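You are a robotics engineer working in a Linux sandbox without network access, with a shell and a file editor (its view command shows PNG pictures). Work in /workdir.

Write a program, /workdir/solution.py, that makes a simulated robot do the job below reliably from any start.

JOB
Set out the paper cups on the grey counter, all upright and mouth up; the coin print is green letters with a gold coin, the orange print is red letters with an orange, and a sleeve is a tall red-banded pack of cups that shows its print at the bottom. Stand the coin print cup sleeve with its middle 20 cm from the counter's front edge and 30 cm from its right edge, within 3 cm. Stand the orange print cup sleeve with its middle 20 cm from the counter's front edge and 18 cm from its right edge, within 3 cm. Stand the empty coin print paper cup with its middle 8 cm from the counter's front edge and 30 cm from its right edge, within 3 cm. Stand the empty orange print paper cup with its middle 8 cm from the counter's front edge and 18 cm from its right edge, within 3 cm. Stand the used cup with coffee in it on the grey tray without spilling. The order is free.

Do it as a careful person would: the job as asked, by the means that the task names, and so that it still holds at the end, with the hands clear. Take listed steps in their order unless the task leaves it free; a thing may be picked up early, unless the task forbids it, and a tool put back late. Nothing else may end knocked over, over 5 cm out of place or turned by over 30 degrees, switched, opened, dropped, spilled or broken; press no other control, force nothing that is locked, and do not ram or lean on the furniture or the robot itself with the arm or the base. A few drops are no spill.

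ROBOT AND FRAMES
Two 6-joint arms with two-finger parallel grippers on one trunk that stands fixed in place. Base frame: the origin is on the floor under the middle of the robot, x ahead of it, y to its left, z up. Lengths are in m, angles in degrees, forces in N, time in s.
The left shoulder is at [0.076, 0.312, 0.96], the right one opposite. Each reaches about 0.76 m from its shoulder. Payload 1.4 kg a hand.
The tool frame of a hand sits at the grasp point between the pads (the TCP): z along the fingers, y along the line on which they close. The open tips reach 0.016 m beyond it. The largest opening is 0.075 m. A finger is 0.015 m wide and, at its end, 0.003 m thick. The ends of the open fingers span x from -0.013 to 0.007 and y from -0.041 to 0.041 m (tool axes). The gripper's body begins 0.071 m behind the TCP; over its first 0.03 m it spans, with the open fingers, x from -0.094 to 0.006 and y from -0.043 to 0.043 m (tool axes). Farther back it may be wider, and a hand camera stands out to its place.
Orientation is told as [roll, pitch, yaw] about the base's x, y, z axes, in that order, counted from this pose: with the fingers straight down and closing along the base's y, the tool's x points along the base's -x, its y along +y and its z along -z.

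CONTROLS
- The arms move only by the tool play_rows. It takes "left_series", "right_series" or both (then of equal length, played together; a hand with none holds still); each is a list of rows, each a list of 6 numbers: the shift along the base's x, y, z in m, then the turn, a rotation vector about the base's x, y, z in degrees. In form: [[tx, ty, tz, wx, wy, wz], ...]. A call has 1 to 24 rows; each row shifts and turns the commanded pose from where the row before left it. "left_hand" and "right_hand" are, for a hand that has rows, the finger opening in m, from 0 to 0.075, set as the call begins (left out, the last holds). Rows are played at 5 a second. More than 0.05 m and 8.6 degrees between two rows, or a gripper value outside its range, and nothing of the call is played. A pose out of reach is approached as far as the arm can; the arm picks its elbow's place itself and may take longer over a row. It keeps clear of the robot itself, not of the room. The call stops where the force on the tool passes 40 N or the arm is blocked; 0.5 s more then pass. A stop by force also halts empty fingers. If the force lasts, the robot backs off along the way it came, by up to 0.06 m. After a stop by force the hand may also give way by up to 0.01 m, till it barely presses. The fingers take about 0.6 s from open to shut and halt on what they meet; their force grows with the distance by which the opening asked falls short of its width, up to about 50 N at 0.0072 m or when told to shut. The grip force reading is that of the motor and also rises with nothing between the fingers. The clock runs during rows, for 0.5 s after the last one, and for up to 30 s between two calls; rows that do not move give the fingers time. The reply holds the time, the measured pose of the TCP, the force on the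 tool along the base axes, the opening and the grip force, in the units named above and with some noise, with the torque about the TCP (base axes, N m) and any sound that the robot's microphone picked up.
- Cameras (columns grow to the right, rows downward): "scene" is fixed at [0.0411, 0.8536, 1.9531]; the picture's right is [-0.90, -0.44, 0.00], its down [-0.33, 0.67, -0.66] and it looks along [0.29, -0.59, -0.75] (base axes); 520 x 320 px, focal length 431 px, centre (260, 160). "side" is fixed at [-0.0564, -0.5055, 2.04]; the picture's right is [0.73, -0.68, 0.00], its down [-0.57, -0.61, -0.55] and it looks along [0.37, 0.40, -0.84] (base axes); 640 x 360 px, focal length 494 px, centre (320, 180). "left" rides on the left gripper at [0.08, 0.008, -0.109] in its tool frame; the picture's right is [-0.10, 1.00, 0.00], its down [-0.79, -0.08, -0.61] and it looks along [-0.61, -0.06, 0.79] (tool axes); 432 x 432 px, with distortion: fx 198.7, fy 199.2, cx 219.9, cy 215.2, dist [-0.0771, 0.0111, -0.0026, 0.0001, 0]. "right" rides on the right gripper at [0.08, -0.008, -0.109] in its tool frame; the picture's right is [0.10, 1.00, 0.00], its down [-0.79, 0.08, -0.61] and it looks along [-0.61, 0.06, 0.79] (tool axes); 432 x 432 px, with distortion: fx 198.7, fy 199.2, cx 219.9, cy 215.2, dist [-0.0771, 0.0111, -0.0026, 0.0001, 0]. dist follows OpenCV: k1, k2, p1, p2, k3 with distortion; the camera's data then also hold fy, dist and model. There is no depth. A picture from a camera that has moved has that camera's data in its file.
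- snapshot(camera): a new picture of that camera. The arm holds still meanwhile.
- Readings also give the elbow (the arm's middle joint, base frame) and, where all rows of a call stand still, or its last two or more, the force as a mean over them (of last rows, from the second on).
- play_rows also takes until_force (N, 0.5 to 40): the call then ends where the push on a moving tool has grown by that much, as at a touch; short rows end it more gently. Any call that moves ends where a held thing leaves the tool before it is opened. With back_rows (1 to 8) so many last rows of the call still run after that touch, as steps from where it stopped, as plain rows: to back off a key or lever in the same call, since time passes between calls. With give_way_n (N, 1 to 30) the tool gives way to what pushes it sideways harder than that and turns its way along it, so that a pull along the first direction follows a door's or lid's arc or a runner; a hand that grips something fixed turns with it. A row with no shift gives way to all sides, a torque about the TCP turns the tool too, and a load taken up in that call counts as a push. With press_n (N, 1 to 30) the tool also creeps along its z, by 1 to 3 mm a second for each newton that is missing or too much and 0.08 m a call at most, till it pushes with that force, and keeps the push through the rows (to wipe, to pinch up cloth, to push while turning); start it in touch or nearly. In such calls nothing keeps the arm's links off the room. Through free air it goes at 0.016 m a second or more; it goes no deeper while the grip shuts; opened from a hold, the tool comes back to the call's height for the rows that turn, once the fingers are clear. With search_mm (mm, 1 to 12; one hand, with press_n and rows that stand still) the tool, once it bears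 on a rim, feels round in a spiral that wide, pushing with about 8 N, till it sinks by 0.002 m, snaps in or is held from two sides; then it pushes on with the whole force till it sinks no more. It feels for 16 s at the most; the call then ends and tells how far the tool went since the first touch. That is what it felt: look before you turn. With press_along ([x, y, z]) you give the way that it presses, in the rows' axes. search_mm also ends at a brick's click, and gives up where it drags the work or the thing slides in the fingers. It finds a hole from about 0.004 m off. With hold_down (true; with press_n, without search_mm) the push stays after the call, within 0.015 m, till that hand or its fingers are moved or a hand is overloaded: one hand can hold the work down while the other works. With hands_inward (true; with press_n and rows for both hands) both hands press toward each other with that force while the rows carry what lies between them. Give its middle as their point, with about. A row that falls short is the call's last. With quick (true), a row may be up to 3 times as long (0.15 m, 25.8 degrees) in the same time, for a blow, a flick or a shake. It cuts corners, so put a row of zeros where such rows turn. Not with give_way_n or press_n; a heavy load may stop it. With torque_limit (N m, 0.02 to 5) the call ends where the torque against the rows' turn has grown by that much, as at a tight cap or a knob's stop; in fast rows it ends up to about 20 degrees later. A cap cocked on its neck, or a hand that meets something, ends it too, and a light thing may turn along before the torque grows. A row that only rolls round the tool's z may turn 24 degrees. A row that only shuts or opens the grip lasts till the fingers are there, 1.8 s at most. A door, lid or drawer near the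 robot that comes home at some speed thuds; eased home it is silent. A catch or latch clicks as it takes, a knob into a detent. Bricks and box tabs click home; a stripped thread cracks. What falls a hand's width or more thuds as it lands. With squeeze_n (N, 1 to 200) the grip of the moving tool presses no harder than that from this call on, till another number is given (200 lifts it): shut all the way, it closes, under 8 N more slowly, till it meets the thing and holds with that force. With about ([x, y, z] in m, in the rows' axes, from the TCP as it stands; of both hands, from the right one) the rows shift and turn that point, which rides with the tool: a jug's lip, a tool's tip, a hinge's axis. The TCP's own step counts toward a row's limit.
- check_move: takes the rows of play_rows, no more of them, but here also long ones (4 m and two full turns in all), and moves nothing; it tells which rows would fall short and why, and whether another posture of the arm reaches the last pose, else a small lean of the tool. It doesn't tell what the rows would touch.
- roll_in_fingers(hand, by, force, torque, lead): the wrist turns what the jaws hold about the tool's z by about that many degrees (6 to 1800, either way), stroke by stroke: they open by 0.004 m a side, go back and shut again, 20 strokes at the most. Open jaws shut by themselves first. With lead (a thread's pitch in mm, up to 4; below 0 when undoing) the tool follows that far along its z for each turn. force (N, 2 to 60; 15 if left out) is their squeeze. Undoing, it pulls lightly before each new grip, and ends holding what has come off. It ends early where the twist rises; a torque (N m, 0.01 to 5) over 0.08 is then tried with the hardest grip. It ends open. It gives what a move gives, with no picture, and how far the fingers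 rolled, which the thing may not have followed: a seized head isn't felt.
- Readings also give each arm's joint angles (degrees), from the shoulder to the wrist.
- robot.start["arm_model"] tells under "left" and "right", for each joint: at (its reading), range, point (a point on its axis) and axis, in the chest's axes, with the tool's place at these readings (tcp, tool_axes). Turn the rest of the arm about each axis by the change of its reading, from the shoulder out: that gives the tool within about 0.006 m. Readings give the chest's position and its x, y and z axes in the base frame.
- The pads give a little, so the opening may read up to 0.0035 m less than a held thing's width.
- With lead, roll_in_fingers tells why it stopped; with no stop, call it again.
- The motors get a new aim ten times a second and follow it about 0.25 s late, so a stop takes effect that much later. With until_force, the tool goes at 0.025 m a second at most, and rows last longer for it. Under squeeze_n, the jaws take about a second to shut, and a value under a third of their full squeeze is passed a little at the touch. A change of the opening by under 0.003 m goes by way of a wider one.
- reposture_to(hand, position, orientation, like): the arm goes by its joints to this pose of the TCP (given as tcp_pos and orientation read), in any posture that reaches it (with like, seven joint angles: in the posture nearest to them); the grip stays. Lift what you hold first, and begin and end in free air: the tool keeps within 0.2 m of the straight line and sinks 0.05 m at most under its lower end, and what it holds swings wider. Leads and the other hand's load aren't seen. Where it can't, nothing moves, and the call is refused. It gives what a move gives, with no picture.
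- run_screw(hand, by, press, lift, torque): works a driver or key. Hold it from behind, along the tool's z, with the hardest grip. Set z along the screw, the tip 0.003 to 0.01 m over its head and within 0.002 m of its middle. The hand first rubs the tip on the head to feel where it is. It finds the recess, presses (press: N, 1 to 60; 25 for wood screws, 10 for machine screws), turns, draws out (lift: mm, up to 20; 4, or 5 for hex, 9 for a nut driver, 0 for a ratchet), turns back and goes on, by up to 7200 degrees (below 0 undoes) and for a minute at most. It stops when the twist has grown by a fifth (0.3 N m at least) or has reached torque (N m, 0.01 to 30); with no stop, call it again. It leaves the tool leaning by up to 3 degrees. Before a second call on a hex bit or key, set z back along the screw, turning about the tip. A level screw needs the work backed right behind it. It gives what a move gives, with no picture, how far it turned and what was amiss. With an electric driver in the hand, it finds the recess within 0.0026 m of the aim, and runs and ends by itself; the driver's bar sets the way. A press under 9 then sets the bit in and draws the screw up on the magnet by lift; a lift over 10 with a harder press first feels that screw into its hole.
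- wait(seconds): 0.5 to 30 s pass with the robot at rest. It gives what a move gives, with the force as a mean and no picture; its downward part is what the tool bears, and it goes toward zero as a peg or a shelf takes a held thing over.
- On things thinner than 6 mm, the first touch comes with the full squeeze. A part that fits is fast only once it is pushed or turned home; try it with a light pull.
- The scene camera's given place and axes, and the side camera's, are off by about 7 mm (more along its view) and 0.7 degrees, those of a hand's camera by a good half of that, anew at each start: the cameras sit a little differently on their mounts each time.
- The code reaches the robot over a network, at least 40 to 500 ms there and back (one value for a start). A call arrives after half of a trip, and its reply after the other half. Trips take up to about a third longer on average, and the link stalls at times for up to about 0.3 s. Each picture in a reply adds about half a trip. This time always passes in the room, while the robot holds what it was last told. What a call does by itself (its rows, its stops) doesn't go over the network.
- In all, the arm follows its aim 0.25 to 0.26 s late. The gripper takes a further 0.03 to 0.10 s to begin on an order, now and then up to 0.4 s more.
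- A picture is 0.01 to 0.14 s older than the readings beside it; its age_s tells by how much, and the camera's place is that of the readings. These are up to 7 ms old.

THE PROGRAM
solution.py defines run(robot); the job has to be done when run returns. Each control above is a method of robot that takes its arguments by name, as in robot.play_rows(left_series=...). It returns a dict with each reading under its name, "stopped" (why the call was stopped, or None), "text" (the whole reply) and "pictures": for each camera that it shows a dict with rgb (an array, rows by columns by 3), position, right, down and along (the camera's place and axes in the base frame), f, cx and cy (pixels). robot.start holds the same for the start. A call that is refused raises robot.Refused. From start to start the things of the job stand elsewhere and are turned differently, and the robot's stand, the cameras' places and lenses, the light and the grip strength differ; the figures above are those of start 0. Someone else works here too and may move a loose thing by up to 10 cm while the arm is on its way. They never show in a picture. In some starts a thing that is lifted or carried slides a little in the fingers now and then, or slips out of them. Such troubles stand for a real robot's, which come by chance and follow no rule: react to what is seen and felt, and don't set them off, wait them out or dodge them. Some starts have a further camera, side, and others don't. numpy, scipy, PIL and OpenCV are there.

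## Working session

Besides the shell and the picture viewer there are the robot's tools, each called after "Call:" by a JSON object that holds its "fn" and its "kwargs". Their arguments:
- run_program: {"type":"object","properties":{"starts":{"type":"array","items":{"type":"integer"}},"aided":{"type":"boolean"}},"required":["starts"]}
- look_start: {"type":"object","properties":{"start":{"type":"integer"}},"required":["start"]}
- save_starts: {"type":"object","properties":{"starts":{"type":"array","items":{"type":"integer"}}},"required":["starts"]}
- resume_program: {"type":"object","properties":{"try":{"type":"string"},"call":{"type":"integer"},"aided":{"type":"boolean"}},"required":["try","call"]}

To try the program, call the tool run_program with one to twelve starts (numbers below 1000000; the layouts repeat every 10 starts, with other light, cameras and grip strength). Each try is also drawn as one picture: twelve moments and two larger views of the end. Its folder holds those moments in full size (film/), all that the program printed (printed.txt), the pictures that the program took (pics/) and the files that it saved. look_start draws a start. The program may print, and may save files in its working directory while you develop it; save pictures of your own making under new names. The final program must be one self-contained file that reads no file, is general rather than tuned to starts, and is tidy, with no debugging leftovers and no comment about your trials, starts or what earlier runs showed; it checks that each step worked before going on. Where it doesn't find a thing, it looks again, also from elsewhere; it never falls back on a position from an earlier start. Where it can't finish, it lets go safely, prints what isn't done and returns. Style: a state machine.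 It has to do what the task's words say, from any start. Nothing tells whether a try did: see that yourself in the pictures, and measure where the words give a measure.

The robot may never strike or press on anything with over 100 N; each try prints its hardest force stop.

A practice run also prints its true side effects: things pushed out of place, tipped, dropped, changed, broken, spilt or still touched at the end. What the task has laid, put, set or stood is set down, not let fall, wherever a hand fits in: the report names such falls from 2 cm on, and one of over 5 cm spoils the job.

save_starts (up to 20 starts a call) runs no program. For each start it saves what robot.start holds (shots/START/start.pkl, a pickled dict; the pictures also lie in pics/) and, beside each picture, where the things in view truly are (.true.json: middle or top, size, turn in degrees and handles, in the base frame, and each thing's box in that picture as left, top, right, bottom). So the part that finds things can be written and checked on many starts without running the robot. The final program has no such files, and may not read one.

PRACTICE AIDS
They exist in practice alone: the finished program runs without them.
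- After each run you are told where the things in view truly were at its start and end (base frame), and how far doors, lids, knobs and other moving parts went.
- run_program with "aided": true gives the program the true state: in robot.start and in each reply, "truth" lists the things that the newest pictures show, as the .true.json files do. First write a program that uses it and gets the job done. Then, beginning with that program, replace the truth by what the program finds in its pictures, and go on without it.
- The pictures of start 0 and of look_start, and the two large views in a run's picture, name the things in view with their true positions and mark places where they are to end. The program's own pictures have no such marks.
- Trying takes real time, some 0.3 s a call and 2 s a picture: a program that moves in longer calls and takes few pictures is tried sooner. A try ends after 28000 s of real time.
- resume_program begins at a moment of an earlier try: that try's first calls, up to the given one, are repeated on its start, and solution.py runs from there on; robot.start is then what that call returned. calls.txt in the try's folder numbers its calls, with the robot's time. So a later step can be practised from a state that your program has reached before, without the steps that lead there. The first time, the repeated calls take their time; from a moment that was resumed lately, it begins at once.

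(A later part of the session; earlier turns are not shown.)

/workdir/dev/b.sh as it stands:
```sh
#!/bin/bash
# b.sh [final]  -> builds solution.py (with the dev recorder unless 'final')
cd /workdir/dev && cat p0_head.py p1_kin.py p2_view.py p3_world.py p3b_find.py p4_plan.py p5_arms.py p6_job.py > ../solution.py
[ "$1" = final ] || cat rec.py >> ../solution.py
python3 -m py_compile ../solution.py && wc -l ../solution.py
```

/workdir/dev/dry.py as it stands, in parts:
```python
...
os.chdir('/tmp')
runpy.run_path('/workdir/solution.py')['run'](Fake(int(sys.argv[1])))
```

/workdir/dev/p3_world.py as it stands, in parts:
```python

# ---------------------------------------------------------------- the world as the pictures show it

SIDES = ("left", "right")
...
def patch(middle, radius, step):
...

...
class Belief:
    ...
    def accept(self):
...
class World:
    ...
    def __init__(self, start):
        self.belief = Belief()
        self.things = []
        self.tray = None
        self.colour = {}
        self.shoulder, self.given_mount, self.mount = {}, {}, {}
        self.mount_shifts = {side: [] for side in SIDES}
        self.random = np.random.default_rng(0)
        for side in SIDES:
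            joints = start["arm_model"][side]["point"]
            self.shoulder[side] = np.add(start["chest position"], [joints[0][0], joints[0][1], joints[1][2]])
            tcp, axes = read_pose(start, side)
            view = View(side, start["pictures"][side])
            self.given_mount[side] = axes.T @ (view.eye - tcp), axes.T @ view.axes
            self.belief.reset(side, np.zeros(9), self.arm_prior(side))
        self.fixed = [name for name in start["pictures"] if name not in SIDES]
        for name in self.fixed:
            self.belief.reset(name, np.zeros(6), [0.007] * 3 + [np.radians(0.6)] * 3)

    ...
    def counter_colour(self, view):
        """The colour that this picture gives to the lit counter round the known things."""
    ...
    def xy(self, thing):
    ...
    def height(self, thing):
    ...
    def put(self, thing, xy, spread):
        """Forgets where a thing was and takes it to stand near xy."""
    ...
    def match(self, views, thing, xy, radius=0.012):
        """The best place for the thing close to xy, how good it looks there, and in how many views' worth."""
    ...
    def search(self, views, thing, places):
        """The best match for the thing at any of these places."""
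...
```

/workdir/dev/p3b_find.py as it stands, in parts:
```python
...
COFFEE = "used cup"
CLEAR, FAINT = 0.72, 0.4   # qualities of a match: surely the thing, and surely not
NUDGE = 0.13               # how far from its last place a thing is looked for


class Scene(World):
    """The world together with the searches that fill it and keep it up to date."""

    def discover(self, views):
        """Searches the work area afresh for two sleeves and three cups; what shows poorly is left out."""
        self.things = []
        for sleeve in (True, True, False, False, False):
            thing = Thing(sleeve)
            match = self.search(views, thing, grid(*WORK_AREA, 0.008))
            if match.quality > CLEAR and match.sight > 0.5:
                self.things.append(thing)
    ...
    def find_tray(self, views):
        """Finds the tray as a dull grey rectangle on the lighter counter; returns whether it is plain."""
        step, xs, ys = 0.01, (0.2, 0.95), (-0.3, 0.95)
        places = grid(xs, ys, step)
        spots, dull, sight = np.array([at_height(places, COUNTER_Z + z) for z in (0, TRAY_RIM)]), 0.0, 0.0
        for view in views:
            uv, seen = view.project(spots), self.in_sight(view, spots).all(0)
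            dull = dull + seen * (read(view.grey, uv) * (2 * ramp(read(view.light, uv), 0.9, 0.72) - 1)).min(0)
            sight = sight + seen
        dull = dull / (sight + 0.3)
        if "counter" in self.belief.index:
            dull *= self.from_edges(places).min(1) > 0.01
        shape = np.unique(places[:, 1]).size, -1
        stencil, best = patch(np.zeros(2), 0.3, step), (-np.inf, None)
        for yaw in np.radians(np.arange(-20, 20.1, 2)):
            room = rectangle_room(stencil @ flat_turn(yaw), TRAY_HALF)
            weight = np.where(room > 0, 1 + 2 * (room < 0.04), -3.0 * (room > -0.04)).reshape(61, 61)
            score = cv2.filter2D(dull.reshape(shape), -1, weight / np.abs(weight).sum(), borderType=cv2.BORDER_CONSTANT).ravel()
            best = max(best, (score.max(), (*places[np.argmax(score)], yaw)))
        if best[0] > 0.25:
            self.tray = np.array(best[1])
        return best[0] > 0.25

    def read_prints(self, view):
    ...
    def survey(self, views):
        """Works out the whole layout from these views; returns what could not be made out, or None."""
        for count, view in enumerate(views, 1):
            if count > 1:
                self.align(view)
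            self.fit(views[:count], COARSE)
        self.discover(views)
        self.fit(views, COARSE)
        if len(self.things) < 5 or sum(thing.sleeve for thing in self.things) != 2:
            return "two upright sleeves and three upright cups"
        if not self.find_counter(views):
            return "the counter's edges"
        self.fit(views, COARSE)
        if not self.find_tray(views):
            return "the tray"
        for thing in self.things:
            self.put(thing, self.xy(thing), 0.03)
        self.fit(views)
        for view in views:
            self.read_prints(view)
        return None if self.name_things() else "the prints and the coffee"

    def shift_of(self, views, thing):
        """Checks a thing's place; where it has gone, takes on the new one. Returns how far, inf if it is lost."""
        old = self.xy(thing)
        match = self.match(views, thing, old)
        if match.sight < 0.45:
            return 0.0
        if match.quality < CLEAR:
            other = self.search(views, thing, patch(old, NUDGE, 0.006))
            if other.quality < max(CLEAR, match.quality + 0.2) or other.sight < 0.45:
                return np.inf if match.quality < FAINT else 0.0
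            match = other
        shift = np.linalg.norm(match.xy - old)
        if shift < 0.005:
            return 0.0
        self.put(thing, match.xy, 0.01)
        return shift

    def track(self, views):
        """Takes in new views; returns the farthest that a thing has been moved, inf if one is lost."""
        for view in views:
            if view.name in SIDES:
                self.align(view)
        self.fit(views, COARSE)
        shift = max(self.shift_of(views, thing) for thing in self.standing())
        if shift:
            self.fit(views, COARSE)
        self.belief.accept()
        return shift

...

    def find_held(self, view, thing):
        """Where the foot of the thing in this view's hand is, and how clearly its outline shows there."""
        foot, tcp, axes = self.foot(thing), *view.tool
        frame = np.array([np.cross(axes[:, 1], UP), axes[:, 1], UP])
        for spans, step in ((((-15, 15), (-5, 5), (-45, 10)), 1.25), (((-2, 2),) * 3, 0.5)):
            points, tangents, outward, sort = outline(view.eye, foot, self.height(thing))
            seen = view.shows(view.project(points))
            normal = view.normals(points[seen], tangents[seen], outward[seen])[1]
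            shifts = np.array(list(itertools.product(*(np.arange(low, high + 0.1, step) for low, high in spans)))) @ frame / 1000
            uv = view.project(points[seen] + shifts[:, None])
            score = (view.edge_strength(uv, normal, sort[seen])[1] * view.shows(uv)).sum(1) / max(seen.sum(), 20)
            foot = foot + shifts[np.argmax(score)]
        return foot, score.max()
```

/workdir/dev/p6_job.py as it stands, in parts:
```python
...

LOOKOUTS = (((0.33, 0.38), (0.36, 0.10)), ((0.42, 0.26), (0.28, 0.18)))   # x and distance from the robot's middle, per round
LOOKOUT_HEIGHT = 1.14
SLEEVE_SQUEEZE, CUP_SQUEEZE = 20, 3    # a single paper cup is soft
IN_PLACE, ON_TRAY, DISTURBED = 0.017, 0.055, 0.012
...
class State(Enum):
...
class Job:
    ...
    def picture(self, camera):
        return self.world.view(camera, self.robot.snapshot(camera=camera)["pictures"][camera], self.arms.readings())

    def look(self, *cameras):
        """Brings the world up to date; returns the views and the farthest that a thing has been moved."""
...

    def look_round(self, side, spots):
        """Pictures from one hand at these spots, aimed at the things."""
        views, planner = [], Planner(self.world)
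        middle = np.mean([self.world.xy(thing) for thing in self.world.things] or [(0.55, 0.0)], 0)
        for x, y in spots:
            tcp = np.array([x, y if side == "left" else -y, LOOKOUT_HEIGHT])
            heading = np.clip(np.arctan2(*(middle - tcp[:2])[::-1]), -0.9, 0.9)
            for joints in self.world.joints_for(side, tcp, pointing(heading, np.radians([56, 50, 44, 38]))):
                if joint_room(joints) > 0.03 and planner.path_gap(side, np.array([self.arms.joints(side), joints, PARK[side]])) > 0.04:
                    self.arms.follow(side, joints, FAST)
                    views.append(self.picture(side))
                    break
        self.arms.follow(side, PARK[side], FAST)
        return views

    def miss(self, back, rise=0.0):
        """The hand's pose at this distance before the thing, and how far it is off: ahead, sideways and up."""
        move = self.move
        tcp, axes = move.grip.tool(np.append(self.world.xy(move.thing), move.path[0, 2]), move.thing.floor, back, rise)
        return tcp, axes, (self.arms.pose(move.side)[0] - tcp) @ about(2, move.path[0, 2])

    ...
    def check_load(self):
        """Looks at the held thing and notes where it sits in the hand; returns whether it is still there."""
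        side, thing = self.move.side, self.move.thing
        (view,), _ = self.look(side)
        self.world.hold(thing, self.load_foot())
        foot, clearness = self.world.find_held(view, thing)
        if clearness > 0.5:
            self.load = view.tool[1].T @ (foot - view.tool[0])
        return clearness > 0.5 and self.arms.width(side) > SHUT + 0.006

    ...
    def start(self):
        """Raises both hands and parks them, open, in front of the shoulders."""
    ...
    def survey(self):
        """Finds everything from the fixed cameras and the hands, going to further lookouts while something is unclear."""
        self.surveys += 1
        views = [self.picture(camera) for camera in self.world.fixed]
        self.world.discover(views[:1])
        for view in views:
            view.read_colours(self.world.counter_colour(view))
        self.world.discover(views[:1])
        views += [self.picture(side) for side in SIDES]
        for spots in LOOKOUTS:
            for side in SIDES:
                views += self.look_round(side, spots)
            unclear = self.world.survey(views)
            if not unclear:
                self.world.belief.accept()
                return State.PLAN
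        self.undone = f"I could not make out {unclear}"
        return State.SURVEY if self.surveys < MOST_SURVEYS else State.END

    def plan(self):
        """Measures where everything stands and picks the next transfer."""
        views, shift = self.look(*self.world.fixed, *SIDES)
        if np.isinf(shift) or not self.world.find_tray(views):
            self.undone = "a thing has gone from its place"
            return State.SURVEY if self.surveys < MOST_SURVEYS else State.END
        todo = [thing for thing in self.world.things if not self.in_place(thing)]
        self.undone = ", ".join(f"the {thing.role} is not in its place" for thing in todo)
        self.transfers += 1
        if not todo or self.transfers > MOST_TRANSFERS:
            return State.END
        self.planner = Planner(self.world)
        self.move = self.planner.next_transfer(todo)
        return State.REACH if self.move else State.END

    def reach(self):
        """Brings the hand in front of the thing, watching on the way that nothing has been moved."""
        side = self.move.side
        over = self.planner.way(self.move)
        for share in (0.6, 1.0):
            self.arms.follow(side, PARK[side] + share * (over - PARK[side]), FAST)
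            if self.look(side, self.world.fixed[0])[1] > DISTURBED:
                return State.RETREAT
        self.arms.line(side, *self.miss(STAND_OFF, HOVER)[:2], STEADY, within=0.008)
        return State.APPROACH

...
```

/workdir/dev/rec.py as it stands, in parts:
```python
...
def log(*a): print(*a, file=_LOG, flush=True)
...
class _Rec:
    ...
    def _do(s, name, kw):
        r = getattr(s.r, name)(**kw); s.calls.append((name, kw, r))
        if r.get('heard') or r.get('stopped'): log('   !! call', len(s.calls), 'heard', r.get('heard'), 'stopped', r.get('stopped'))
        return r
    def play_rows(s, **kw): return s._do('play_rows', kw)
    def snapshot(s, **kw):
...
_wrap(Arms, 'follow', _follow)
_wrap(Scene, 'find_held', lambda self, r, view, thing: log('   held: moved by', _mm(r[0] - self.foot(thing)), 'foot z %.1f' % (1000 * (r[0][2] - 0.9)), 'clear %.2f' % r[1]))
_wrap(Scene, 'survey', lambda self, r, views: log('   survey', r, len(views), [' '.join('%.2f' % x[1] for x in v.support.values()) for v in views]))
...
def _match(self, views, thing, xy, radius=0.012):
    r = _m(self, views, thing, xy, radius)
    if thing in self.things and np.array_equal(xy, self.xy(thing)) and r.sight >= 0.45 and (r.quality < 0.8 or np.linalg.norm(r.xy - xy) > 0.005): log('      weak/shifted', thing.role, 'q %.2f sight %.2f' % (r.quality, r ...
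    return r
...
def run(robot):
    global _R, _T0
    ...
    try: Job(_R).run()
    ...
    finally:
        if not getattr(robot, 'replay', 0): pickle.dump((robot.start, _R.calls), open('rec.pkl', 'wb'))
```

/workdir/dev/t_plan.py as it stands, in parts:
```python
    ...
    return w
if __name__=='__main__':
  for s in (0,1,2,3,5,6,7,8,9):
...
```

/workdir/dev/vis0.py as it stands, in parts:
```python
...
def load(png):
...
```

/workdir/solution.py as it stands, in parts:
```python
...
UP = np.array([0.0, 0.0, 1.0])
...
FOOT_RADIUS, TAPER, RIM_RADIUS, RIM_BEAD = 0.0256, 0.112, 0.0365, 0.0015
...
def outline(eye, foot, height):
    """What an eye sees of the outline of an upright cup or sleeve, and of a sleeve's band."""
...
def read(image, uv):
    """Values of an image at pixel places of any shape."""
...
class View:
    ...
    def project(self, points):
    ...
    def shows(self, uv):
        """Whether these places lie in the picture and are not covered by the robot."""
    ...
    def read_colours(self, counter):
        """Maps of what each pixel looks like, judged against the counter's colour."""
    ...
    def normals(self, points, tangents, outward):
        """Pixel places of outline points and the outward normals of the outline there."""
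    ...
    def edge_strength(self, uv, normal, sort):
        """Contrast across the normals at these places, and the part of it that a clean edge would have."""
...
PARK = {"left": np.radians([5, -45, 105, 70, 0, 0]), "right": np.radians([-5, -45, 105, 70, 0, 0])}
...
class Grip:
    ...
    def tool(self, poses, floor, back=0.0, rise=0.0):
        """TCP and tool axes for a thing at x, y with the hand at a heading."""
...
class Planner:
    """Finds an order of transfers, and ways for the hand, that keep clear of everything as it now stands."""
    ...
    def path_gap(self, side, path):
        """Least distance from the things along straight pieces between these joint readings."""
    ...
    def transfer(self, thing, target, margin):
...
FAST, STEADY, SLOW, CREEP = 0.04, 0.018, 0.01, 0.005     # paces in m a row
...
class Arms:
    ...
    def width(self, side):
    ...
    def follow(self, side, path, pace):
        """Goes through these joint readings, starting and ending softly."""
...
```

```bash
cd /workdir && python3 - <<'E'
p='/workdir/dev/p3b_find.py'; s=open(p).read()
old=s[s.index("    def shift_of(self"):s.index("    def track(self")]
new='''    def shift_of(self, views, thing):
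        """Checks a thing's place; where it has gone, takes on the new one. Returns how far, inf if it is lost."""
        old = self.xy(thing)
        here = self.match(views, thing, old, radius=0.003)
        if here.sight < 0.45 or here.quality > PLAIN:
            return 0.0
        there = self.search(views, thing, patch(old, NUDGE, 0.006))
        if there.sight < 0.45 or there.quality < max(CLEAR, here.quality + 0.25):
            return np.inf if here.quality < FAINT else 0.0
        self.put(thing, there.xy, 0.01)
        return np.linalg.norm(there.xy - old)

'''
s=s.replace(old,new)
s=s.replace('''CLEAR, FAINT = 0.72, 0.4   # qualities of a match: surely the thing, and surely not
NUDGE = 0.13               # how far''','''PLAIN, CLEAR, FAINT = 0.95, 0.72, 0.4   # qualities of a match: beyond doubt, good enough, and no match
NUDGE = 0.13                            # how far''')
old=s[s.index("    def find_held(self"):]
new='''    def find_held(self, view, thing, opening):
        """Where the foot of the thing in this view's hand is, and how clearly its outline shows there."""
        foot, across = self.foot(thing), view.tool[1][:, 1]
        frame = np.array([np.cross(across, UP), across, UP])
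        squash = max(1 - (opening + PLAY) / (2 * RIM_RADIUS), 0)   # the fingers press a cup oval
        for spans, step in ((((-15, 15), (-5, 5), (-45, 10)), 1.25), (((-2, 2),) * 3, 0.5)):
            points, tangents, outward, sort = outline(view.eye, foot, self.height(thing))
            points = points - squash * np.outer((points - foot) @ across, across)
            seen = view.shows(view.project(points))
            normal = view.normals(points[seen], tangents[seen], outward[seen])[1]
            shifts = np.array(list(itertools.product(*(np.arange(low, high + 0.1, step) for low, high in spans)))) @ frame / 1000
            uv = view.project(points[seen] + shifts[:, None])
            score = (view.edge_strength(uv, normal, sort[seen])[1] * view.shows(uv)).sum(1) / max(seen.sum(), 20)
            best = np.argmax(score - 4 * np.linalg.norm(shifts, axis=1))
            foot = foot + shifts[best]
        return foot, score[best]
'''
s=s.replace(old,new)
s=s.replace('''

class Scene(World):''','''PLAY = 0.003                            # a held thing's rim is this much wider than the opening reads


class Scene(World):''',1).replace("looked for\n\nPLAY","looked for\nPLAY")
s=s.replace('''        if best[0] > 0.25:
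            self.tray = np.array(best[1])
        return best[0] > 0.25
''','''        plain, tray = best[0] > 0.35, np.array(best[1])
        if plain and (self.tray is None or np.linalg.norm(tray[:2] - self.tray[:2]) > 0.025):
            self.tray = tray
        return plain
''')
s=s.replace('''        if not self.find_tray(views):
            return "the tray"''','''        self.tray = None
        if not self.find_tray(views):
            return "the tray"''')
open(p,'w').write(s)

p='/workdir/dev/p3_world.py'; s=open(p).read()
s=s.replace('self.fixed = [name for name in start["pictures"] if name not in SIDES]','self.fixed = sorted(name for name in start["pictures"] if name not in SIDES)')
open(p,'w').write(s)

p='/workdir/dev/p6_job.py'; s=open(p).read()
s=s.replace(s[s.index("LOOKOUTS = "):s.index("SLEEVE_SQUEEZE")],'''LOOKOUTS = np.radians([   # two rounds of the right arm's joint angles, the first counted from the way to the things
    [[0, -12, 80, 78, 0, 0], [-25, 2, 62, 76, 20, -20]],
    [[15, 2, 62, 76, -15, 15], [-40, -12, 80, 70, 25, -20]]])
MIRROR = {"right": np.ones(6), "left": np.array([-1, 1, 1, 1, -1, -1])}
''')
old=s[s.index("    def look_round(self"):s.index("    def miss(self")]
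new='''    def look_round(self, side, lookouts):
        """Pictures from one hand at those of these lookouts that are clear of the things."""
        views, planner = [], Planner(self.world)
        middle = np.mean([self.world.xy(thing) for thing in self.world.things] or [(0.55, 0.0)], 0) - self.world.shoulder[side][:2]
        for joints in lookouts * MIRROR[side]:
            joints[0] = np.clip(joints[0] + np.arctan2(middle[1], middle[0]), -0.7, 0.7)
            if planner.path_gap(side, np.array([self.arms.joints(side), joints, PARK[side]])) > 0.04:
                self.arms.follow(side, joints, FAST)
                views.append(self.picture(side))
        self.arms.follow(side, PARK[side], FAST)
        return views

'''
s=s.replace(old,new)
s=s.replace("self.world.find_held(view, thing)","self.world.find_held(view, thing, self.arms.width(side))")
old=s[s.index("        views = [self.picture(camera) for camera in self.world.fixed]"):s.index("            unclear = self.world.survey(views)")]
new='''        views = [self.picture(camera) for camera in ("scene", *SIDES)]
        for _ in range(2):
            self.world.discover(views[:1])
            for view in views:
                view.read_colours(self.world.counter_colour(view))
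        for lookouts in LOOKOUTS:
            for side in SIDES:
                views += self.look_round(side, lookouts)
'''
s=s.replace(old,new)
s=s.replace('''                self.world.belief.accept()
                return State.PLAN
''','''                self.world.belief.accept()
                return State.PLAN
            views += [self.picture(camera) for camera in self.world.fixed[1:]]
''')
s=s.replace('''        views, shift = self.look(*self.world.fixed, *SIDES)
        if np.isinf(shift) or not self.world.find_tray(views):
''','''        views, shift = self.look("scene", *SIDES)
        self.world.find_tray(views)
        if np.isinf(shift):
''').replace('self.look(side, self.world.fixed[0])','self.look(side, "scene")')
open(p,'w').write(s)

p='/workdir/dev/rec.py'; s=open(p).read()
s=s.replace("s.calls.append((name, kw, r))","s.calls.append((name, kw, dict(r, pictures={c: {k: v for k, v in p.items() if k != 'rgb'} for c, p in r.get('pictures', {}).items()})))")
s=s.replace("pickle.dump((robot.start, _R.calls)","pickle.dump((dict(robot.start, pictures={c: {k: v for k, v in p.items() if k != 'rgb'} for c, p in robot.start['pictures'].items()}), _R.calls)")
s=s.replace("lambda self, r, view, thing: log('   held","lambda self, r, view, thing, o: log('   held")
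s=s.replace("and r.sight >= 0.45 and (r.quality < 0.8 or np.linalg.norm(r.xy - xy) > 0.005)","and r.sight >= 0.45 and r.quality < 0.95")
open(p,'w').write(s)
E
cat > dev/replay.py <<'E'
# replay.py RUNDIR [solution]  -> runs a solution on the recorded replies; log in /tmp/replay/log.txt
import sys,pickle,glob,os,runpy,numpy as np
from PIL import Image
class End(BaseException): pass
class Replay:
    replay=1
    class Refused(Exception): pass
    def __init__(s,d):
        s.start,s.calls=pickle.load(open(d+'/rec.pkl','rb')); s.k=0
        for c,p in s.start['pictures'].items(): p['rgb']=np.array(Image.open(f'{d}/pics/000_{c}.png').convert('RGB'))
        fs=[f for f in sorted(glob.glob(d+'/pics/*.png'),key=lambda f:int(os.path.basename(f).split('_')[0])) if not os.path.basename(f).startswith('000')]
        s.files={}
        for i,(n,kw,r) in enumerate(s.calls):
            if n=='snapshot': s.files[i]=fs[len(s.files)]; assert kw['camera'] in s.files[i]
    def reply(s,i):
        n,kw,r=s.calls[i]
        if n=='snapshot': r['pictures'][kw['camera']]['rgb']=np.array(Image.open(s.files[i]).convert('RGB'))
        return r
    def _do(s,name,kw):
        if s.k>=len(s.calls) or s.calls[s.k][0]!=name or kw.get('camera')!=s.calls[s.k][1].get('camera'): print('diverged at call',s.k+1); raise End
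        s.k+=1; return s.reply(s.k-1)
    def play_rows(s,**k): return s._do('play_rows',k)
    def snapshot(s,**k): return s._do('snapshot',k)
    def wait(s,**k): return s._do('wait',k)
if __name__=='__main__':
    d=os.path.abspath(sys.argv[1]); sol=os.path.abspath(sys.argv[2] if len(sys.argv)>2 else '/workdir/solution.py')
    os.makedirs('/tmp/replay',exist_ok=True); os.chdir('/tmp/replay')
    try: runpy.run_path(sol)['run'](Replay(d))
    except End: pass
E
cat > dev/brief.sh <<'E'
#!/bin/bash
# brief.sh RUNDIR.. : short story of a run
for d in "$@"; do echo "##### $d"; grep -E "MOVE|margin|SHIFT|!!|held:|survey|-> END|Error|weak" $d/log.txt | cut -c1-130; cat $d/printed.txt | cut -c1-250; done
E
chmod +x dev/brief.sh; sed -n 1,14p dev/p3b_find.py; dev/b.sh
```

```text
# ---------------------------------------------------------------- finding and following things

COFFEE = "used cup"
PLAIN, CLEAR, FAINT = 0.95, 0.72, 0.4   # qualities of a match: beyond doubt, good enough, and no match
NUDGE = 0.13                            # how far from its last place a thing is looked for
PLAY = 0.003                            # a held thing's rim is this much wider than the opening reads


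class Scene(World):
    """The world together with the searches that fill it and keep it up to date."""

    def discover(self, views):
1539 ../solution.py
```

Call:
{"fn": "run_program", "kwargs": {"starts": [0,21], "aided": true}}

```text
start 0: the program ran to its end; ended at 272 s after 188 calls; force stops 0; side effects: none; picture: runs/012_start0/film.png
truly, at the start (base frame, m): orange print paper cup middle [0.53, 0.036, 0.939], turned -141.0 degrees; tray top [0.544, 0.326, 0.904], turned 177.0 degrees; orange print paper cup middle [0.63, -0.131, 0.939], turned 176.0 degrees; service counter top [0.48, 0.44, 0.9], turned -90.0 degrees; coin print paper cup middle [0.394, 0.054, 0.939], turned 0.0 degrees; coin print cup sleeve middle [0.658, -0.005, 1.002], turned -82.0 degrees; orange print cup sleeve middle [0.597, -0.25, 1.005], turned -107.0 degrees; sorting tray middle [0.544, 0.326, 0.911], turned 177.0 degrees; microfibre cloth middle [0.51, 0.669, 0.903], its own corners [[0.345, 0.839, 0.903], [0.343, 0.515, 0.904], [0.666, 0.507, 0.903], [0.668, 0.829, 0.905]], 100% lying open; right stock cupboard door middle [0.394, -0.084, 0.51], turned to 0.0 degrees (shut 0.0, open 108.0); ink pad middle [0.76, -0.254, 0.908], turned -90.0 degrees
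truly, at the end (base frame, m): orange print paper cup middle [0.547, 0.27, 0.943], turned -118.0 degrees; tray top [0.544, 0.326, 0.904], turned 177.0 degrees; orange print paper cup middle [0.428, -0.148, 0.939], turned 175.0 degrees; service counter top [0.48, 0.44, 0.9], turned -90.0 degrees; coin print paper cup middle [0.435, -0.025, 0.939], turned 0.0 degrees; coin print cup sleeve middle [0.561, -0.027, 1.002], turned -42.0 degrees; orange print cup sleeve middle [0.555, -0.141, 1.005], turned -92.0 degrees; sorting tray middle [0.544, 0.326, 0.911], turned 177.0 degrees
truly, parts that move: right stock cupboard door turns from 0 (shut) to 108 (open) degrees: 0 at the start, 0 to 0 on the way, 0 at the end; light switch rocker turns from -7 (shut) to 7 (open) degrees: 7 at the start, 7 to 7 on the way, 7 at the end
All five things stand in their places.

start 21: the program ran to its end; ended at 308 s after 203 calls; force stops 0; side effects: none; picture: runs/012_start21/film.png
truly, at the start (base frame, m): orange print paper cup middle [0.512, 0.03, 0.939], turned -90.0 degrees; tray top [0.689, 0.255, 0.904], turned -4.0 degrees; orange print paper cup middle [0.583, -0.111, 0.939], turned -131.0 degrees; service counter top [0.48, 0.39, 0.9], turned -90.0 degrees; coin print paper cup middle [0.397, 0.037, 0.939], turned 163.0 degrees; coin print cup sleeve middle [0.631, 0.013, 1.002], turned -154.0 degrees; orange print cup sleeve middle [0.579, -0.27, 1.005], turned -43.0 degrees; microfibre cloth middle [0.51, 0.619, 0.903], its own corners [[0.345, 0.789, 0.903], [0.343, 0.465, 0.904], [0.666, 0.457, 0.903], [0.668, 0.779, 0.905]], 100% lying open; sorting tray middle [0.689, 0.255, 0.911], turned -4.0 degrees; left stock cupboard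 door middle [0.394, 0.314, 0.51], turned to 0.0 degrees (shut 0.0, open 108.0); ink pad middle [0.732, -0.27, 0.908], turned -90.0 degrees; right stock cupboard door middle [0.394, -0.134, 0.51], turned to 0.0 degrees (shut 0.0, open 108.0)
truly, at the end (base frame, m): orange print paper cup middle [0.593, 0.203, 0.943], turned -76.0 degrees; tray top [0.689, 0.255, 0.904], turned -4.0 degrees; orange print paper cup middle [0.434, -0.195, 0.939], turned -131.0 degrees; service counter top [0.48, 0.39, 0.9], turned -90.0 degrees; coin print paper cup middle [0.432, -0.073, 0.939], turned 160.0 degrees; coin print cup sleeve middle [0.555, -0.075, 1.002], turned 154.0 degrees; orange print cup sleeve middle [0.55, -0.196, 1.005], turned -25.0 degrees
truly, parts that move: left stock cupboard door turns from 0 (shut) to 108 (open) degrees: 0 at the start, 0 to 0 on the way, 0 at the end; right stock cupboard door turns from 0 (shut) to 108 (open) degrees: 0 at the start, 0 to 0 on the way, 0 at the end; light switch rocker turns from -7 (shut) to 7 (open) degrees: 7 at the start, 7 to 7 on the way, 7 at the end
All five things stand in their places.
```

```bash
cd /workdir && cp solution.py dev/good_012.py && dev/brief.sh runs/012_*; ls runs/012_start0; cat runs/012_start0/log.txt | grep -A14 "> END" | cut -c1-170
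```

```text
##### runs/012_start0
   survey None 7 ['0.74 0.71 0.75 0.80 0.77 0.79', '0.78 0.70 0.83 0.75 0.67 0.68', '0.76 0.73 0.81 0.83 0.87', '0.74 0.63 0.76 0.
   margin 0.023
   MOVE orange cup right dip 32 head [-22.5 -22.5] to [ 0.44  -0.149] n 13 cost 9.5
      weak/shifted orange cup q 0.83 sight 0.65 [-3.  0.]
   held: moved by [-2.3  1.  -1.2] foot z 14.6 clear 0.85
   held: moved by [ 2.7 -0.5 -1.8] foot z 17.4 clear 0.82
   margin 0.023
   MOVE orange sleeve right dip 20 head [60. 75.] to [ 0.562 -0.146] n 7 cost 4.9
      weak/shifted orange cup q 0.76 sight 0.48 [ 0. -3.]
   held: moved by [-0.3 -0.4  0.5] foot z 16.3 clear 0.89
   held: moved by [-0.   1.8 -0. ] foot z 21.1 clear 0.85
   margin 0.023
   MOVE used cup left dip 45 head [-82.5 -60. ] to [0.548 0.275] n 16 cost 8.4
      weak/shifted coin sleeve q 0.86 sight 1.56 [0. 0.]
   held: moved by [1.2 6.2 1.5] foot z 36.2 clear 0.68
   held: moved by [ 0.7  1.3 -1. ] foot z 35.8 clear 0.64
   margin 0.023
   MOVE coin sleeve left dip 13 head [-30.    7.5] to [ 0.56  -0.027] n 11 cost 33.1
   held: moved by [-1.4  1.6 -1.2] foot z 11.6 clear 0.82
   held: moved by [-0.6  0.4 -1.8] foot z 18.4 clear 0.89
   margin 0.03
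   MOVE coin cup left dip 45 head [-30. -30.] to [ 0.439 -0.028] n 6 cost 1.8
      weak/shifted orange cup q 0.90 sight 1.68 [ 3. -3.]
   held: moved by [0.3 0.4 0. ] foot z 17.2 clear 0.93
   held: moved by [0.4 0.6 0. ] foot z 18.8 clear 0.83
      weak/shifted coin cup q 0.79 sight 1.00 [0. 0.]
== -> END t=270.5 call 188 real 440
All five things stand in their places.
##### runs/012_start21
   survey None 7 ['0.76 0.75 0.78 0.78 0.78 0.87', '0.72 0.72 0.77 0.71 0.66 0.39', '0.73 0.76 0.83 0.80 0.75 0.87', '0.80 0.72 0.
   margin 0.018
   MOVE orange cup right dip 45 head [22.5 22.5] to [ 0.435 -0.197] n 9 cost 3.2
   held: moved by [ 0.   0.  -1.2] foot z 12.7 clear 0.89
   held: moved by [ 0.9  1.2 -0. ] foot z 16.5 clear 0.92
   margin 0.018
   MOVE coin sleeve right dip 13 head [60.   7.5] to [ 0.556 -0.076] n 10 cost 36.8
   held: moved by [-1.1  0.6 -0. ] foot z 16.9 clear 0.84
   held: moved by [-0.2  1.5  0.7] foot z 14.3 clear 0.83
   margin 0.018
   MOVE orange sleeve right dip 13 head [52.5 67.5] to [ 0.556 -0.197] n 5 cost 32.1
      weak/shifted used cup q 0.93 sight 0.56 [-1.5 -3. ]
   SHIFT 0.018668154702594586
   margin 0.018
   MOVE orange sleeve right dip 13 head [52.5 67.5] to [ 0.555 -0.195] n 5 cost 32.1
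   held: moved by [ 0.6  2.7 -1.2] foot z 18.5 clear 0.81
   held: moved by [ 0.3  3.9 -0.5] foot z 17.1 clear 0.84
   margin 0.018
   MOVE coin cup left dip 45 head [-30. -30.] to [ 0.435 -0.074] n 8 cost 2.6
   held: moved by [-0.4 -2.1 -2.5] foot z 16.2 clear 0.93
   held: moved by [-2.2  0.7  0.5] foot z 20.4 clear 0.88
      weak/shifted coin cup q 0.94 sight 1.00 [0. 0.]
   margin 0.018
   MOVE used cup left dip 45 head [-15.   0.] to [0.599 0.208] n 12 cost 12.3
      weak/shifted orange sleeve q 0.92 sight 0.78 [ 1.5 -3. ]
   held: moved by [ 1.4 -1.7 -1.7] foot z 33.5 clear 0.75
   held: moved by [-0.   1.2  0. ] foot z 41.6 clear 0.85
== -> END t=306.6 call 203 real 481
All five things stand in their places.
calls.txt
film
film.png
log.txt
pics
printed.txt
solution.py
== -> END t=270.5 call 188 real 440
     orange sleeve  [ 0.56  -0.144] [0.201 0.184] [0.    0.754] 0.00 err [ 5.2 -2.7] z -0.0 tilt 0
     coin sleeve    [ 0.565 -0.029] [0.206 0.299] [0.298 0.058] 0.00 err [ 4.3 -1.8] z 0.5 tilt 0
     coin cup       [ 0.44  -0.028] [0.081 0.301] [0.457 0.266] 0.01 err [ 4.9 -2.6] z -0.5 tilt 0
     orange cup     [ 0.433 -0.151] [0.073 0.177] [0.    0.496] 0.00 err [ 4.5 -3.4] z -0.5 tilt 0
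     used cup       [0.552 0.269] [0.195 0.597] [0.    0.725] 0.39 err [ 4.8 -0.7] z 3.5 tilt 0
     tray [ 0.55   0.32  -0.035] counter [ 0.361 -0.329  0.006] [array([ 0.3,  1. , -1.5,  5.7, -0.3,  1.5]), array([-0.1,  0.7, -1. , -5.2,  0.9,  1. ])]
```

View /workdir/runs/012_start21/film.png

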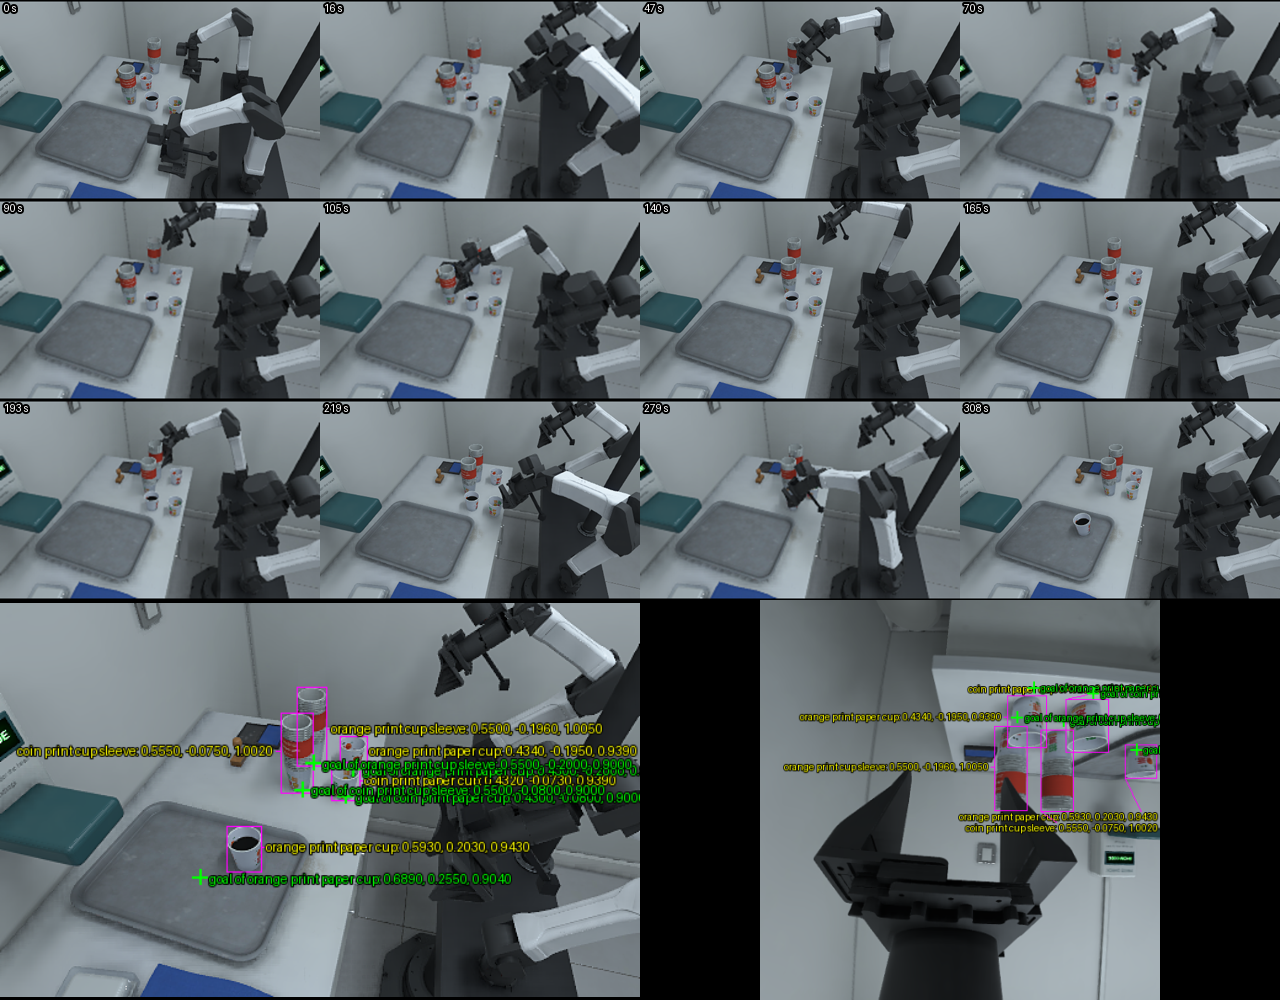

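```bash
cd /workdir && sed -i "s/if not getattr(robot, 'replay', 0):/if type(robot).__name__ != 'Replay':/" dev/rec.py && sed -i 's/^PLAIN, CLEAR, FAINT = 0.95,/PLAIN, CLEAR, FAINT = 0.85,/; s/here.quality + 0.25/here.quality + 0.3/' dev/p3b_find.py && dev/b.sh
```

```text
1539 ../solution.py
```

Call:
{"fn": "run_program", "kwargs": {"starts": [22,23,24,25,26,27,28,29], "aided": true}}

```text
start 22: the program ran to its end; ended at 319 s after 186 calls; force stops 0; side effects: none; picture: runs/013_start22/film.png
truly, at the start (base frame, m): orange print paper cup middle [0.569, -0.037, 0.939], turned -158.0 degrees; tray top [0.631, 0.211, 0.904], turned -6.0 degrees; orange print paper cup middle [0.673, -0.208, 0.939], turned 176.0 degrees; service counter top [0.48, 0.34, 0.9], turned -90.0 degrees; coin print paper cup middle [0.465, -0.02, 0.939], turned -90.0 degrees; coin print cup sleeve middle [0.697, -0.074, 1.002], turned 39.0 degrees; orange print cup sleeve middle [0.647, -0.319, 1.005], turned -105.0 degrees; sorting tray middle [0.631, 0.211, 0.911], turned -6.0 degrees; microfibre cloth middle [0.51, 0.569, 0.903], its own corners [[0.345, 0.739, 0.903], [0.343, 0.415, 0.904], [0.666, 0.407, 0.903], [0.668, 0.729, 0.905]], 100% lying open; left stock cupboard door middle [0.394, 0.264, 0.51], turned to 0.0 degrees (shut 0.0, open 108.0); right stock cupboard door middle [0.394, -0.184, 0.51], turned to 0.0 degrees (shut 0.0, open 108.0)
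truly, at the end (base frame, m): orange print paper cup middle [0.538, 0.167, 0.943], turned -143.0 degrees; tray top [0.631, 0.211, 0.904], turned -6.0 degrees; orange print paper cup middle [0.43, -0.242, 0.939], turned -136.0 degrees; service counter top [0.48, 0.34, 0.9], turned -90.0 degrees; coin print paper cup middle [0.432, -0.125, 0.939], turned -91.0 degrees; coin print cup sleeve middle [0.556, -0.127, 1.002], turned 67.0 degrees; orange print cup sleeve middle [0.55, -0.243, 1.005], turned -91.0 degrees
truly, parts that move: left stock cupboard door turns from 0 (shut) to 108 (open) degrees: 0 at the start, 0 to 0 on the way, 0 at the end; right stock cupboard door turns from 0 (shut) to 108 (open) degrees: 0 at the start, 0 to 0 on the way, 0 at the end; light switch rocker turns from -7 (shut) to 7 (open) degrees: 7 at the start, 7 to 7 on the way, 7 at the end
All five things stand in their places.

start 23: the program ran to its end; ended at 287 s after 184 calls; force stops 0; side effects: none; picture: runs/013_start23/film.png
truly, at the start (base frame, m): orange print paper cup middle [0.561, 0.013, 0.939], turned -156.0 degrees; tray top [0.677, 0.27, 0.904], turned -176.0 degrees; orange print paper cup middle [0.673, -0.105, 0.939], turned 96.0 degrees; service counter top [0.48, 0.39, 0.9], turned -90.0 degrees; coin print paper cup middle [0.448, 0.008, 0.939], turned 82.0 degrees; coin print cup sleeve middle [0.699, -0.01, 1.002], turned -90.0 degrees; orange print cup sleeve middle [0.647, -0.248, 1.005], turned -105.0 degrees; sorting tray middle [0.677, 0.27, 0.911], turned -176.0 degrees; microfibre cloth middle [0.51, 0.619, 0.903], its own corners [[0.345, 0.789, 0.903], [0.343, 0.465, 0.904], [0.666, 0.457, 0.903], [0.668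, 0.779, 0.905]], 100% lying open; left stock cupboard door middle [0.394, 0.314, 0.51], turned to 0.0 degrees (shut 0.0, open 108.0); right stock cupboard door middle [0.394, -0.134, 0.51], turned to 0.0 degrees (shut 0.0, open 108.0)
truly, at the end (base frame, m): orange print paper cup middle [0.593, 0.216, 0.943], turned 165.0 degrees; tray top [0.677, 0.27, 0.904], turned -176.0 degrees; orange print paper cup middle [0.425, -0.199, 0.939], turned 119.0 degrees; service counter top [0.48, 0.39, 0.9], turned -90.0 degrees; coin print paper cup middle [0.432, -0.075, 0.939], turned 82.0 degrees; coin print cup sleeve middle [0.555, -0.072, 1.002], turned -45.0 degrees; orange print cup sleeve middle [0.553, -0.189, 1.005], turned -90.0 degrees
truly, parts that move: left stock cupboard door turns from 0 (shut) to 108 (open) degrees: 0 at the start, 0 to 0 on the way, 0 at the end; right stock cupboard door turns from 0 (shut) to 108 (open) degrees: 0 at the start, 0 to 0 on the way, 0 at the end; light switch rocker turns from -7 (shut) to 7 (open) degrees: 7 at the start, 7 to 7 on the way, 7 at the end
All five things stand in their places.

start 24: the program ran to its end; ended at 377 s after 284 calls; force stops 3, the hardest at 40 N; side effects: none; picture: runs/013_start24/film.png
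truly, at the start (base frame, m): 
truly, at the end (base frame, m): orange print paper cup middle [0.504, 0.183, 0.943], turned -128.0 degrees; tray top [0.559, 0.225, 0.904], turned 1.0 degrees; orange print paper cup middle [0.384, -0.241, 0.939], turned -137.0 degrees; service counter top [0.43, 0.34, 0.9], turned -90.0 degrees; coin print paper cup middle [0.39, -0.118, 0.939], turned 110.0 degrees; coin print cup sleeve middle [0.506, -0.128, 1.002], turned -57.0 degrees; orange print cup sleeve middle [0.504, -0.242, 1.005], turned -130.0 degrees; sorting tray middle [0.559, 0.225, 0.911], turned 1.0 degrees; microfibre cloth middle [0.46, 0.569, 0.903], its own corners [[0.295, 0.739, 0.903], [0.293, 0.415, 0.904], [0.616, 0.407, 0.903], [0.618, 0.729, 0.905]], 100% lying open
truly, parts that move: right stock cupboard door turns from 0 (shut) to 108 (open) degrees: 0 at the start, 0 to 0 on the way, 0 at the end; light switch rocker turns from -7 (shut) to 7 (open) degrees: 7 at the start, 7 to 7 on the way, 7 at the end
LIFT was cut short: stopped in row 2 (left hand): the force on the tool passed its limit at 40 N (the readings are from after the stop); the commanded pose is now the measured one
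LIFT was cut short: stopped in row 1 (left hand): the force on the tool passed its limit at 40 N (the readings are from after the stop); the commanded pose is now the measured one
SET_DOWN was cut short: stopped in row 6 (left hand): the force on the tool passed its limit at 40 N (the readings are from after the stop); the commanded pose is now the measured one
All five things stand in their places.

start 25: the program ran to its end; ended at 357 s after 228 calls; force stops 0; side effects: none; picture: runs/013_start25/film.png
truly, at the start (base frame, m): orange print paper cup middle [0.596, -0.02, 0.939], turned -90.0 degrees; tray top [0.656, 0.21, 0.904], turned 0.0 degrees; orange print paper cup middle [0.669, -0.197, 0.939], turned 119.0 degrees; service counter top [0.43, 0.34, 0.9], turned -90.0 degrees; coin print paper cup middle [0.486, -0.024, 0.939], turned -165.0 degrees; coin print cup sleeve middle [0.709, -0.06, 1.002], turned 17.0 degrees; orange print cup sleeve middle [0.65, -0.303, 1.005], turned 1.0 degrees; microfibre cloth middle [0.46, 0.569, 0.903], its own corners [[0.295, 0.739, 0.903], [0.293, 0.415, 0.904], [0.616, 0.407, 0.903], [0.618, 0.729, 0.905]], 100% lying open
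truly, at the end (base frame, m): orange print paper cup middle [0.561, 0.172, 0.943], turned -91.0 degrees; tray top [0.656, 0.21, 0.904], turned 0.0 degrees; orange print paper cup middle [0.382, -0.244, 0.939], turned -167.0 degrees; service counter top [0.43, 0.34, 0.9], turned -90.0 degrees; coin print paper cup middle [0.371, -0.129, 0.939], turned -165.0 degrees; coin print cup sleeve middle [0.493, -0.124, 1.002], turned 46.0 degrees; orange print cup sleeve middle [0.505, -0.241, 1.005], turned 10.0 degrees; microfibre cloth middle [0.46, 0.569, 0.903], its own corners [[0.295, 0.739, 0.903], [0.293, 0.415, 0.904], [0.616, 0.407, 0.903], [0.618, 0.729, 0.905]], 100% lying open
truly, parts that move: right stock cupboard door turns from 0 (shut) to 108 (open) degrees: 0 at the start, 0 to 0 on the way, 0 at the end; light switch rocker turns from -7 (shut) to 7 (open) degrees: 7 at the start, 7 to 7 on the way, 7 at the end
All five things stand in their places.

start 26: the program ran to its end; ended at 290 s after 190 calls; force stops 0; side effects: none; picture: runs/013_start26/film.png
truly, at the start (base frame, m): orange print paper cup middle [0.591, 0.28, 0.939], turned -90.0 degrees; tray top [0.603, 0.529, 0.904], turned 2.0 degrees; orange print paper cup middle [0.703, 0.093, 0.939], turned -169.0 degrees; service counter top [0.43, 0.64, 0.9], turned -90.0 degrees; coin print paper cup middle [0.477, 0.264, 0.939], turned -96.0 degrees; coin print cup sleeve middle [0.714, 0.229, 1.002], turned 165.0 degrees; orange print cup sleeve middle [0.675, -0.059, 1.005], turned -6.0 degrees; sorting tray middle [0.603, 0.529, 0.911], turned 2.0 degrees
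truly, at the end (base frame, m): orange print paper cup middle [0.516, 0.467, 0.943], turned -76.0 degrees; tray top [0.603, 0.529, 0.904], turned 2.0 degrees; orange print paper cup middle [0.382, 0.058, 0.939], turned 165.0 degrees; service counter top [0.43, 0.64, 0.9], turned -90.0 degrees; coin print paper cup middle [0.38, 0.173, 0.939], turned -60.0 degrees; coin print cup sleeve middle [0.502, 0.174, 1.002], turned 149.0 degrees; orange print cup sleeve middle [0.505, 0.051, 1.005], turned 16.0 degrees
truly, parts that move: light switch rocker turns from -7 (shut) to 7 (open) degrees: 7 at the start, 7 to 7 on the way, 7 at the end; right stock cupboard door turns from 0 (shut) to 108 (open) degrees: 0 at the start, 0 to 0 on the way, 0 at the end
All five things stand in their places.

start 27: the program ran to its end; ended at 272 s after 198 calls; force stops 0; side effects: none; picture: runs/013_start27/film.png
truly, at the start (base frame, m): orange print paper cup middle [0.604, -0.02, 0.939], turned -90.0 degrees; tray top [0.61, 0.221, 0.904], turned 180.0 degrees; orange print paper cup middle [0.686, -0.166, 0.939], turned -103.0 degrees; service counter top [0.43, 0.34, 0.9], turned -90.0 degrees; coin print paper cup middle [0.452, -0.018, 0.939], turned 77.0 degrees; coin print cup sleeve middle [0.705, -0.063, 1.002], turned 15.0 degrees; orange print cup sleeve middle [0.658, -0.3, 1.005], turned -148.0 degrees; microfibre cloth middle [0.46, 0.569, 0.903], its own corners [[0.295, 0.739, 0.903], [0.293, 0.415, 0.904], [0.616, 0.407, 0.903], [0.618, 0.729, 0.905]], 100% lying open
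truly, at the end (base frame, m): orange print paper cup middle [0.505, 0.175, 0.943], turned -85.0 degrees; tray top [0.61, 0.221, 0.904], turned 180.0 degrees; orange print paper cup middle [0.378, -0.244, 0.939], turned -112.0 degrees; service counter top [0.43, 0.34, 0.9], turned -90.0 degrees; coin print paper cup middle [0.388, -0.122, 0.939], turned 78.0 degrees; coin print cup sleeve middle [0.705, -0.063, 1.002], turned 15.0 degrees; orange print cup sleeve middle [0.658, -0.3, 1.005], turned -148.0 degrees; microfibre cloth middle [0.46, 0.569, 0.903], its own corners [[0.295, 0.739, 0.903], [0.293, 0.415, 0.904], [0.616, 0.407, 0.903], [0.618, 0.729, 0.905]], 100% lying open
truly, parts that move: right stock cupboard door turns from 0 (shut) to 108 (open) degrees: 0 at the start, 0 to 0 on the way, 0 at the end; light switch rocker turns from -7 (shut) to 7 (open) degrees: 7 at the start, 7 to 7 on the way, 7 at the end
RETREAT was cut short: out of reach
Not done: the orange sleeve is not in its place, the coin sleeve is not in its place, the orange cup is not in its place.

start 28: the program ran to its end; ended at 445 s after 379 calls; force stops 0; side effects: none; picture: runs/013_start28/film.png
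truly, at the start (base frame, m): orange print paper cup middle [0.551, -0.011, 0.939], turned 81.0 degrees; tray top [0.523, 0.257, 0.904], turned 3.0 degrees; orange print paper cup middle [0.635, -0.159, 0.939], turned 59.0 degrees; service counter top [0.48, 0.39, 0.9], turned -90.0 degrees; coin print paper cup middle [0.448, -0.01, 0.939], turned 101.0 degrees; coin print cup sleeve middle [0.675, -0.031, 1.002], turned 48.0 degrees; orange print cup sleeve middle [0.607, -0.303, 1.005], turned -96.0 degrees; microfibre cloth middle [0.51, 0.619, 0.903], its own corners [[0.345, 0.789, 0.903], [0.343, 0.465, 0.904], [0.666, 0.457, 0.903], [0.668, 0.779, 0.905]], 100% lying open; sorting tray middle [0.523, 0.257, 0.911], turned 3.0 degrees; right stock cupboard door middle [0.394, -0.134, 0.51], turned to 0.0 degrees (shut 0.0, open 108.0); ink pad middle [0.76, -0.301, 0.908], turned -90.0 degrees
truly, at the end (base frame, m): orange print paper cup middle [0.525, 0.211, 0.943], turned 79.0 degrees; tray top [0.523, 0.257, 0.904], turned 3.0 degrees; orange print paper cup middle [0.436, -0.193, 0.939], turned 82.0 degrees; service counter top [0.48, 0.39, 0.9], turned -90.0 degrees; coin print paper cup middle [0.435, -0.074, 0.939], turned 102.0 degrees; coin print cup sleeve middle [0.555, -0.076, 1.002], turned 77.0 degrees; orange print cup sleeve middle [0.607, -0.303, 1.005], turned -96.0 degrees; sorting tray middle [0.523, 0.257, 0.911], turned 3.0 degrees
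truly, parts that move: right stock cupboard door turns from 0 (shut) to 108 (open) degrees: 0 at the start, 0 to 0 on the way, 0 at the end; light switch rocker turns from -7 (shut) to 7 (open) degrees: 7 at the start, 7 to 7 on the way, 7 at the end
Not done: the orange sleeve is not in its place.

start 29: the program ran to its end; ended at 286 s after 196 calls; force stops 0; side effects: none; picture: runs/013_start29/film.png
truly, at the start (base frame, m): orange print paper cup middle [0.586, 0.02, 0.939], turned -140.0 degrees; tray top [0.568, 0.264, 0.904], turned -175.0 degrees; orange print paper cup middle [0.66, -0.11, 0.939], turned 108.0 degrees; service counter top [0.48, 0.39, 0.9], turned -90.0 degrees; coin print paper cup middle [0.435, 0.01, 0.939], turned 142.0 degrees; coin print cup sleeve middle [0.703, -0.01, 1.002], turned -90.0 degrees; orange print cup sleeve middle [0.635, -0.26, 1.005], turned 171.0 degrees; microfibre cloth middle [0.51, 0.619, 0.903], its own corners [[0.345, 0.789, 0.903], [0.343, 0.465, 0.904], [0.666, 0.457, 0.903], [0.668, 0.779, 0.905]], 100% lying open; sorting tray middle [0.568, 0.264, 0.911], turned -175.0 degrees; right stock cupboard door middle [0.394, -0.134, 0.51], turned to 0.0 degrees (shut 0.0, open 108.0)
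truly, at the end (base frame, m): orange print paper cup middle [0.527, 0.208, 0.943], turned -178.0 degrees; tray top [0.568, 0.264, 0.904], turned -175.0 degrees; orange print paper cup middle [0.434, -0.196, 0.939], turned 138.0 degrees; service counter top [0.48, 0.39, 0.9], turned -90.0 degrees; coin print paper cup middle [0.434, -0.078, 0.939], turned 142.0 degrees; coin print cup sleeve middle [0.554, -0.076, 1.002], turned -56.0 degrees; orange print cup sleeve middle [0.549, -0.202, 1.005], turned 178.0 degrees; sorting tray middle [0.568, 0.264, 0.911], turned -175.0 degrees
truly, parts that move: right stock cupboard door turns from 0 (shut) to 108 (open) degrees: 0 at the start, 0 to 0 on the way, 0 at the end; light switch rocker turns from -7 (shut) to 7 (open) degrees: 7 at the start, 7 to 7 on the way, 7 at the end
All five things stand in their places.
```

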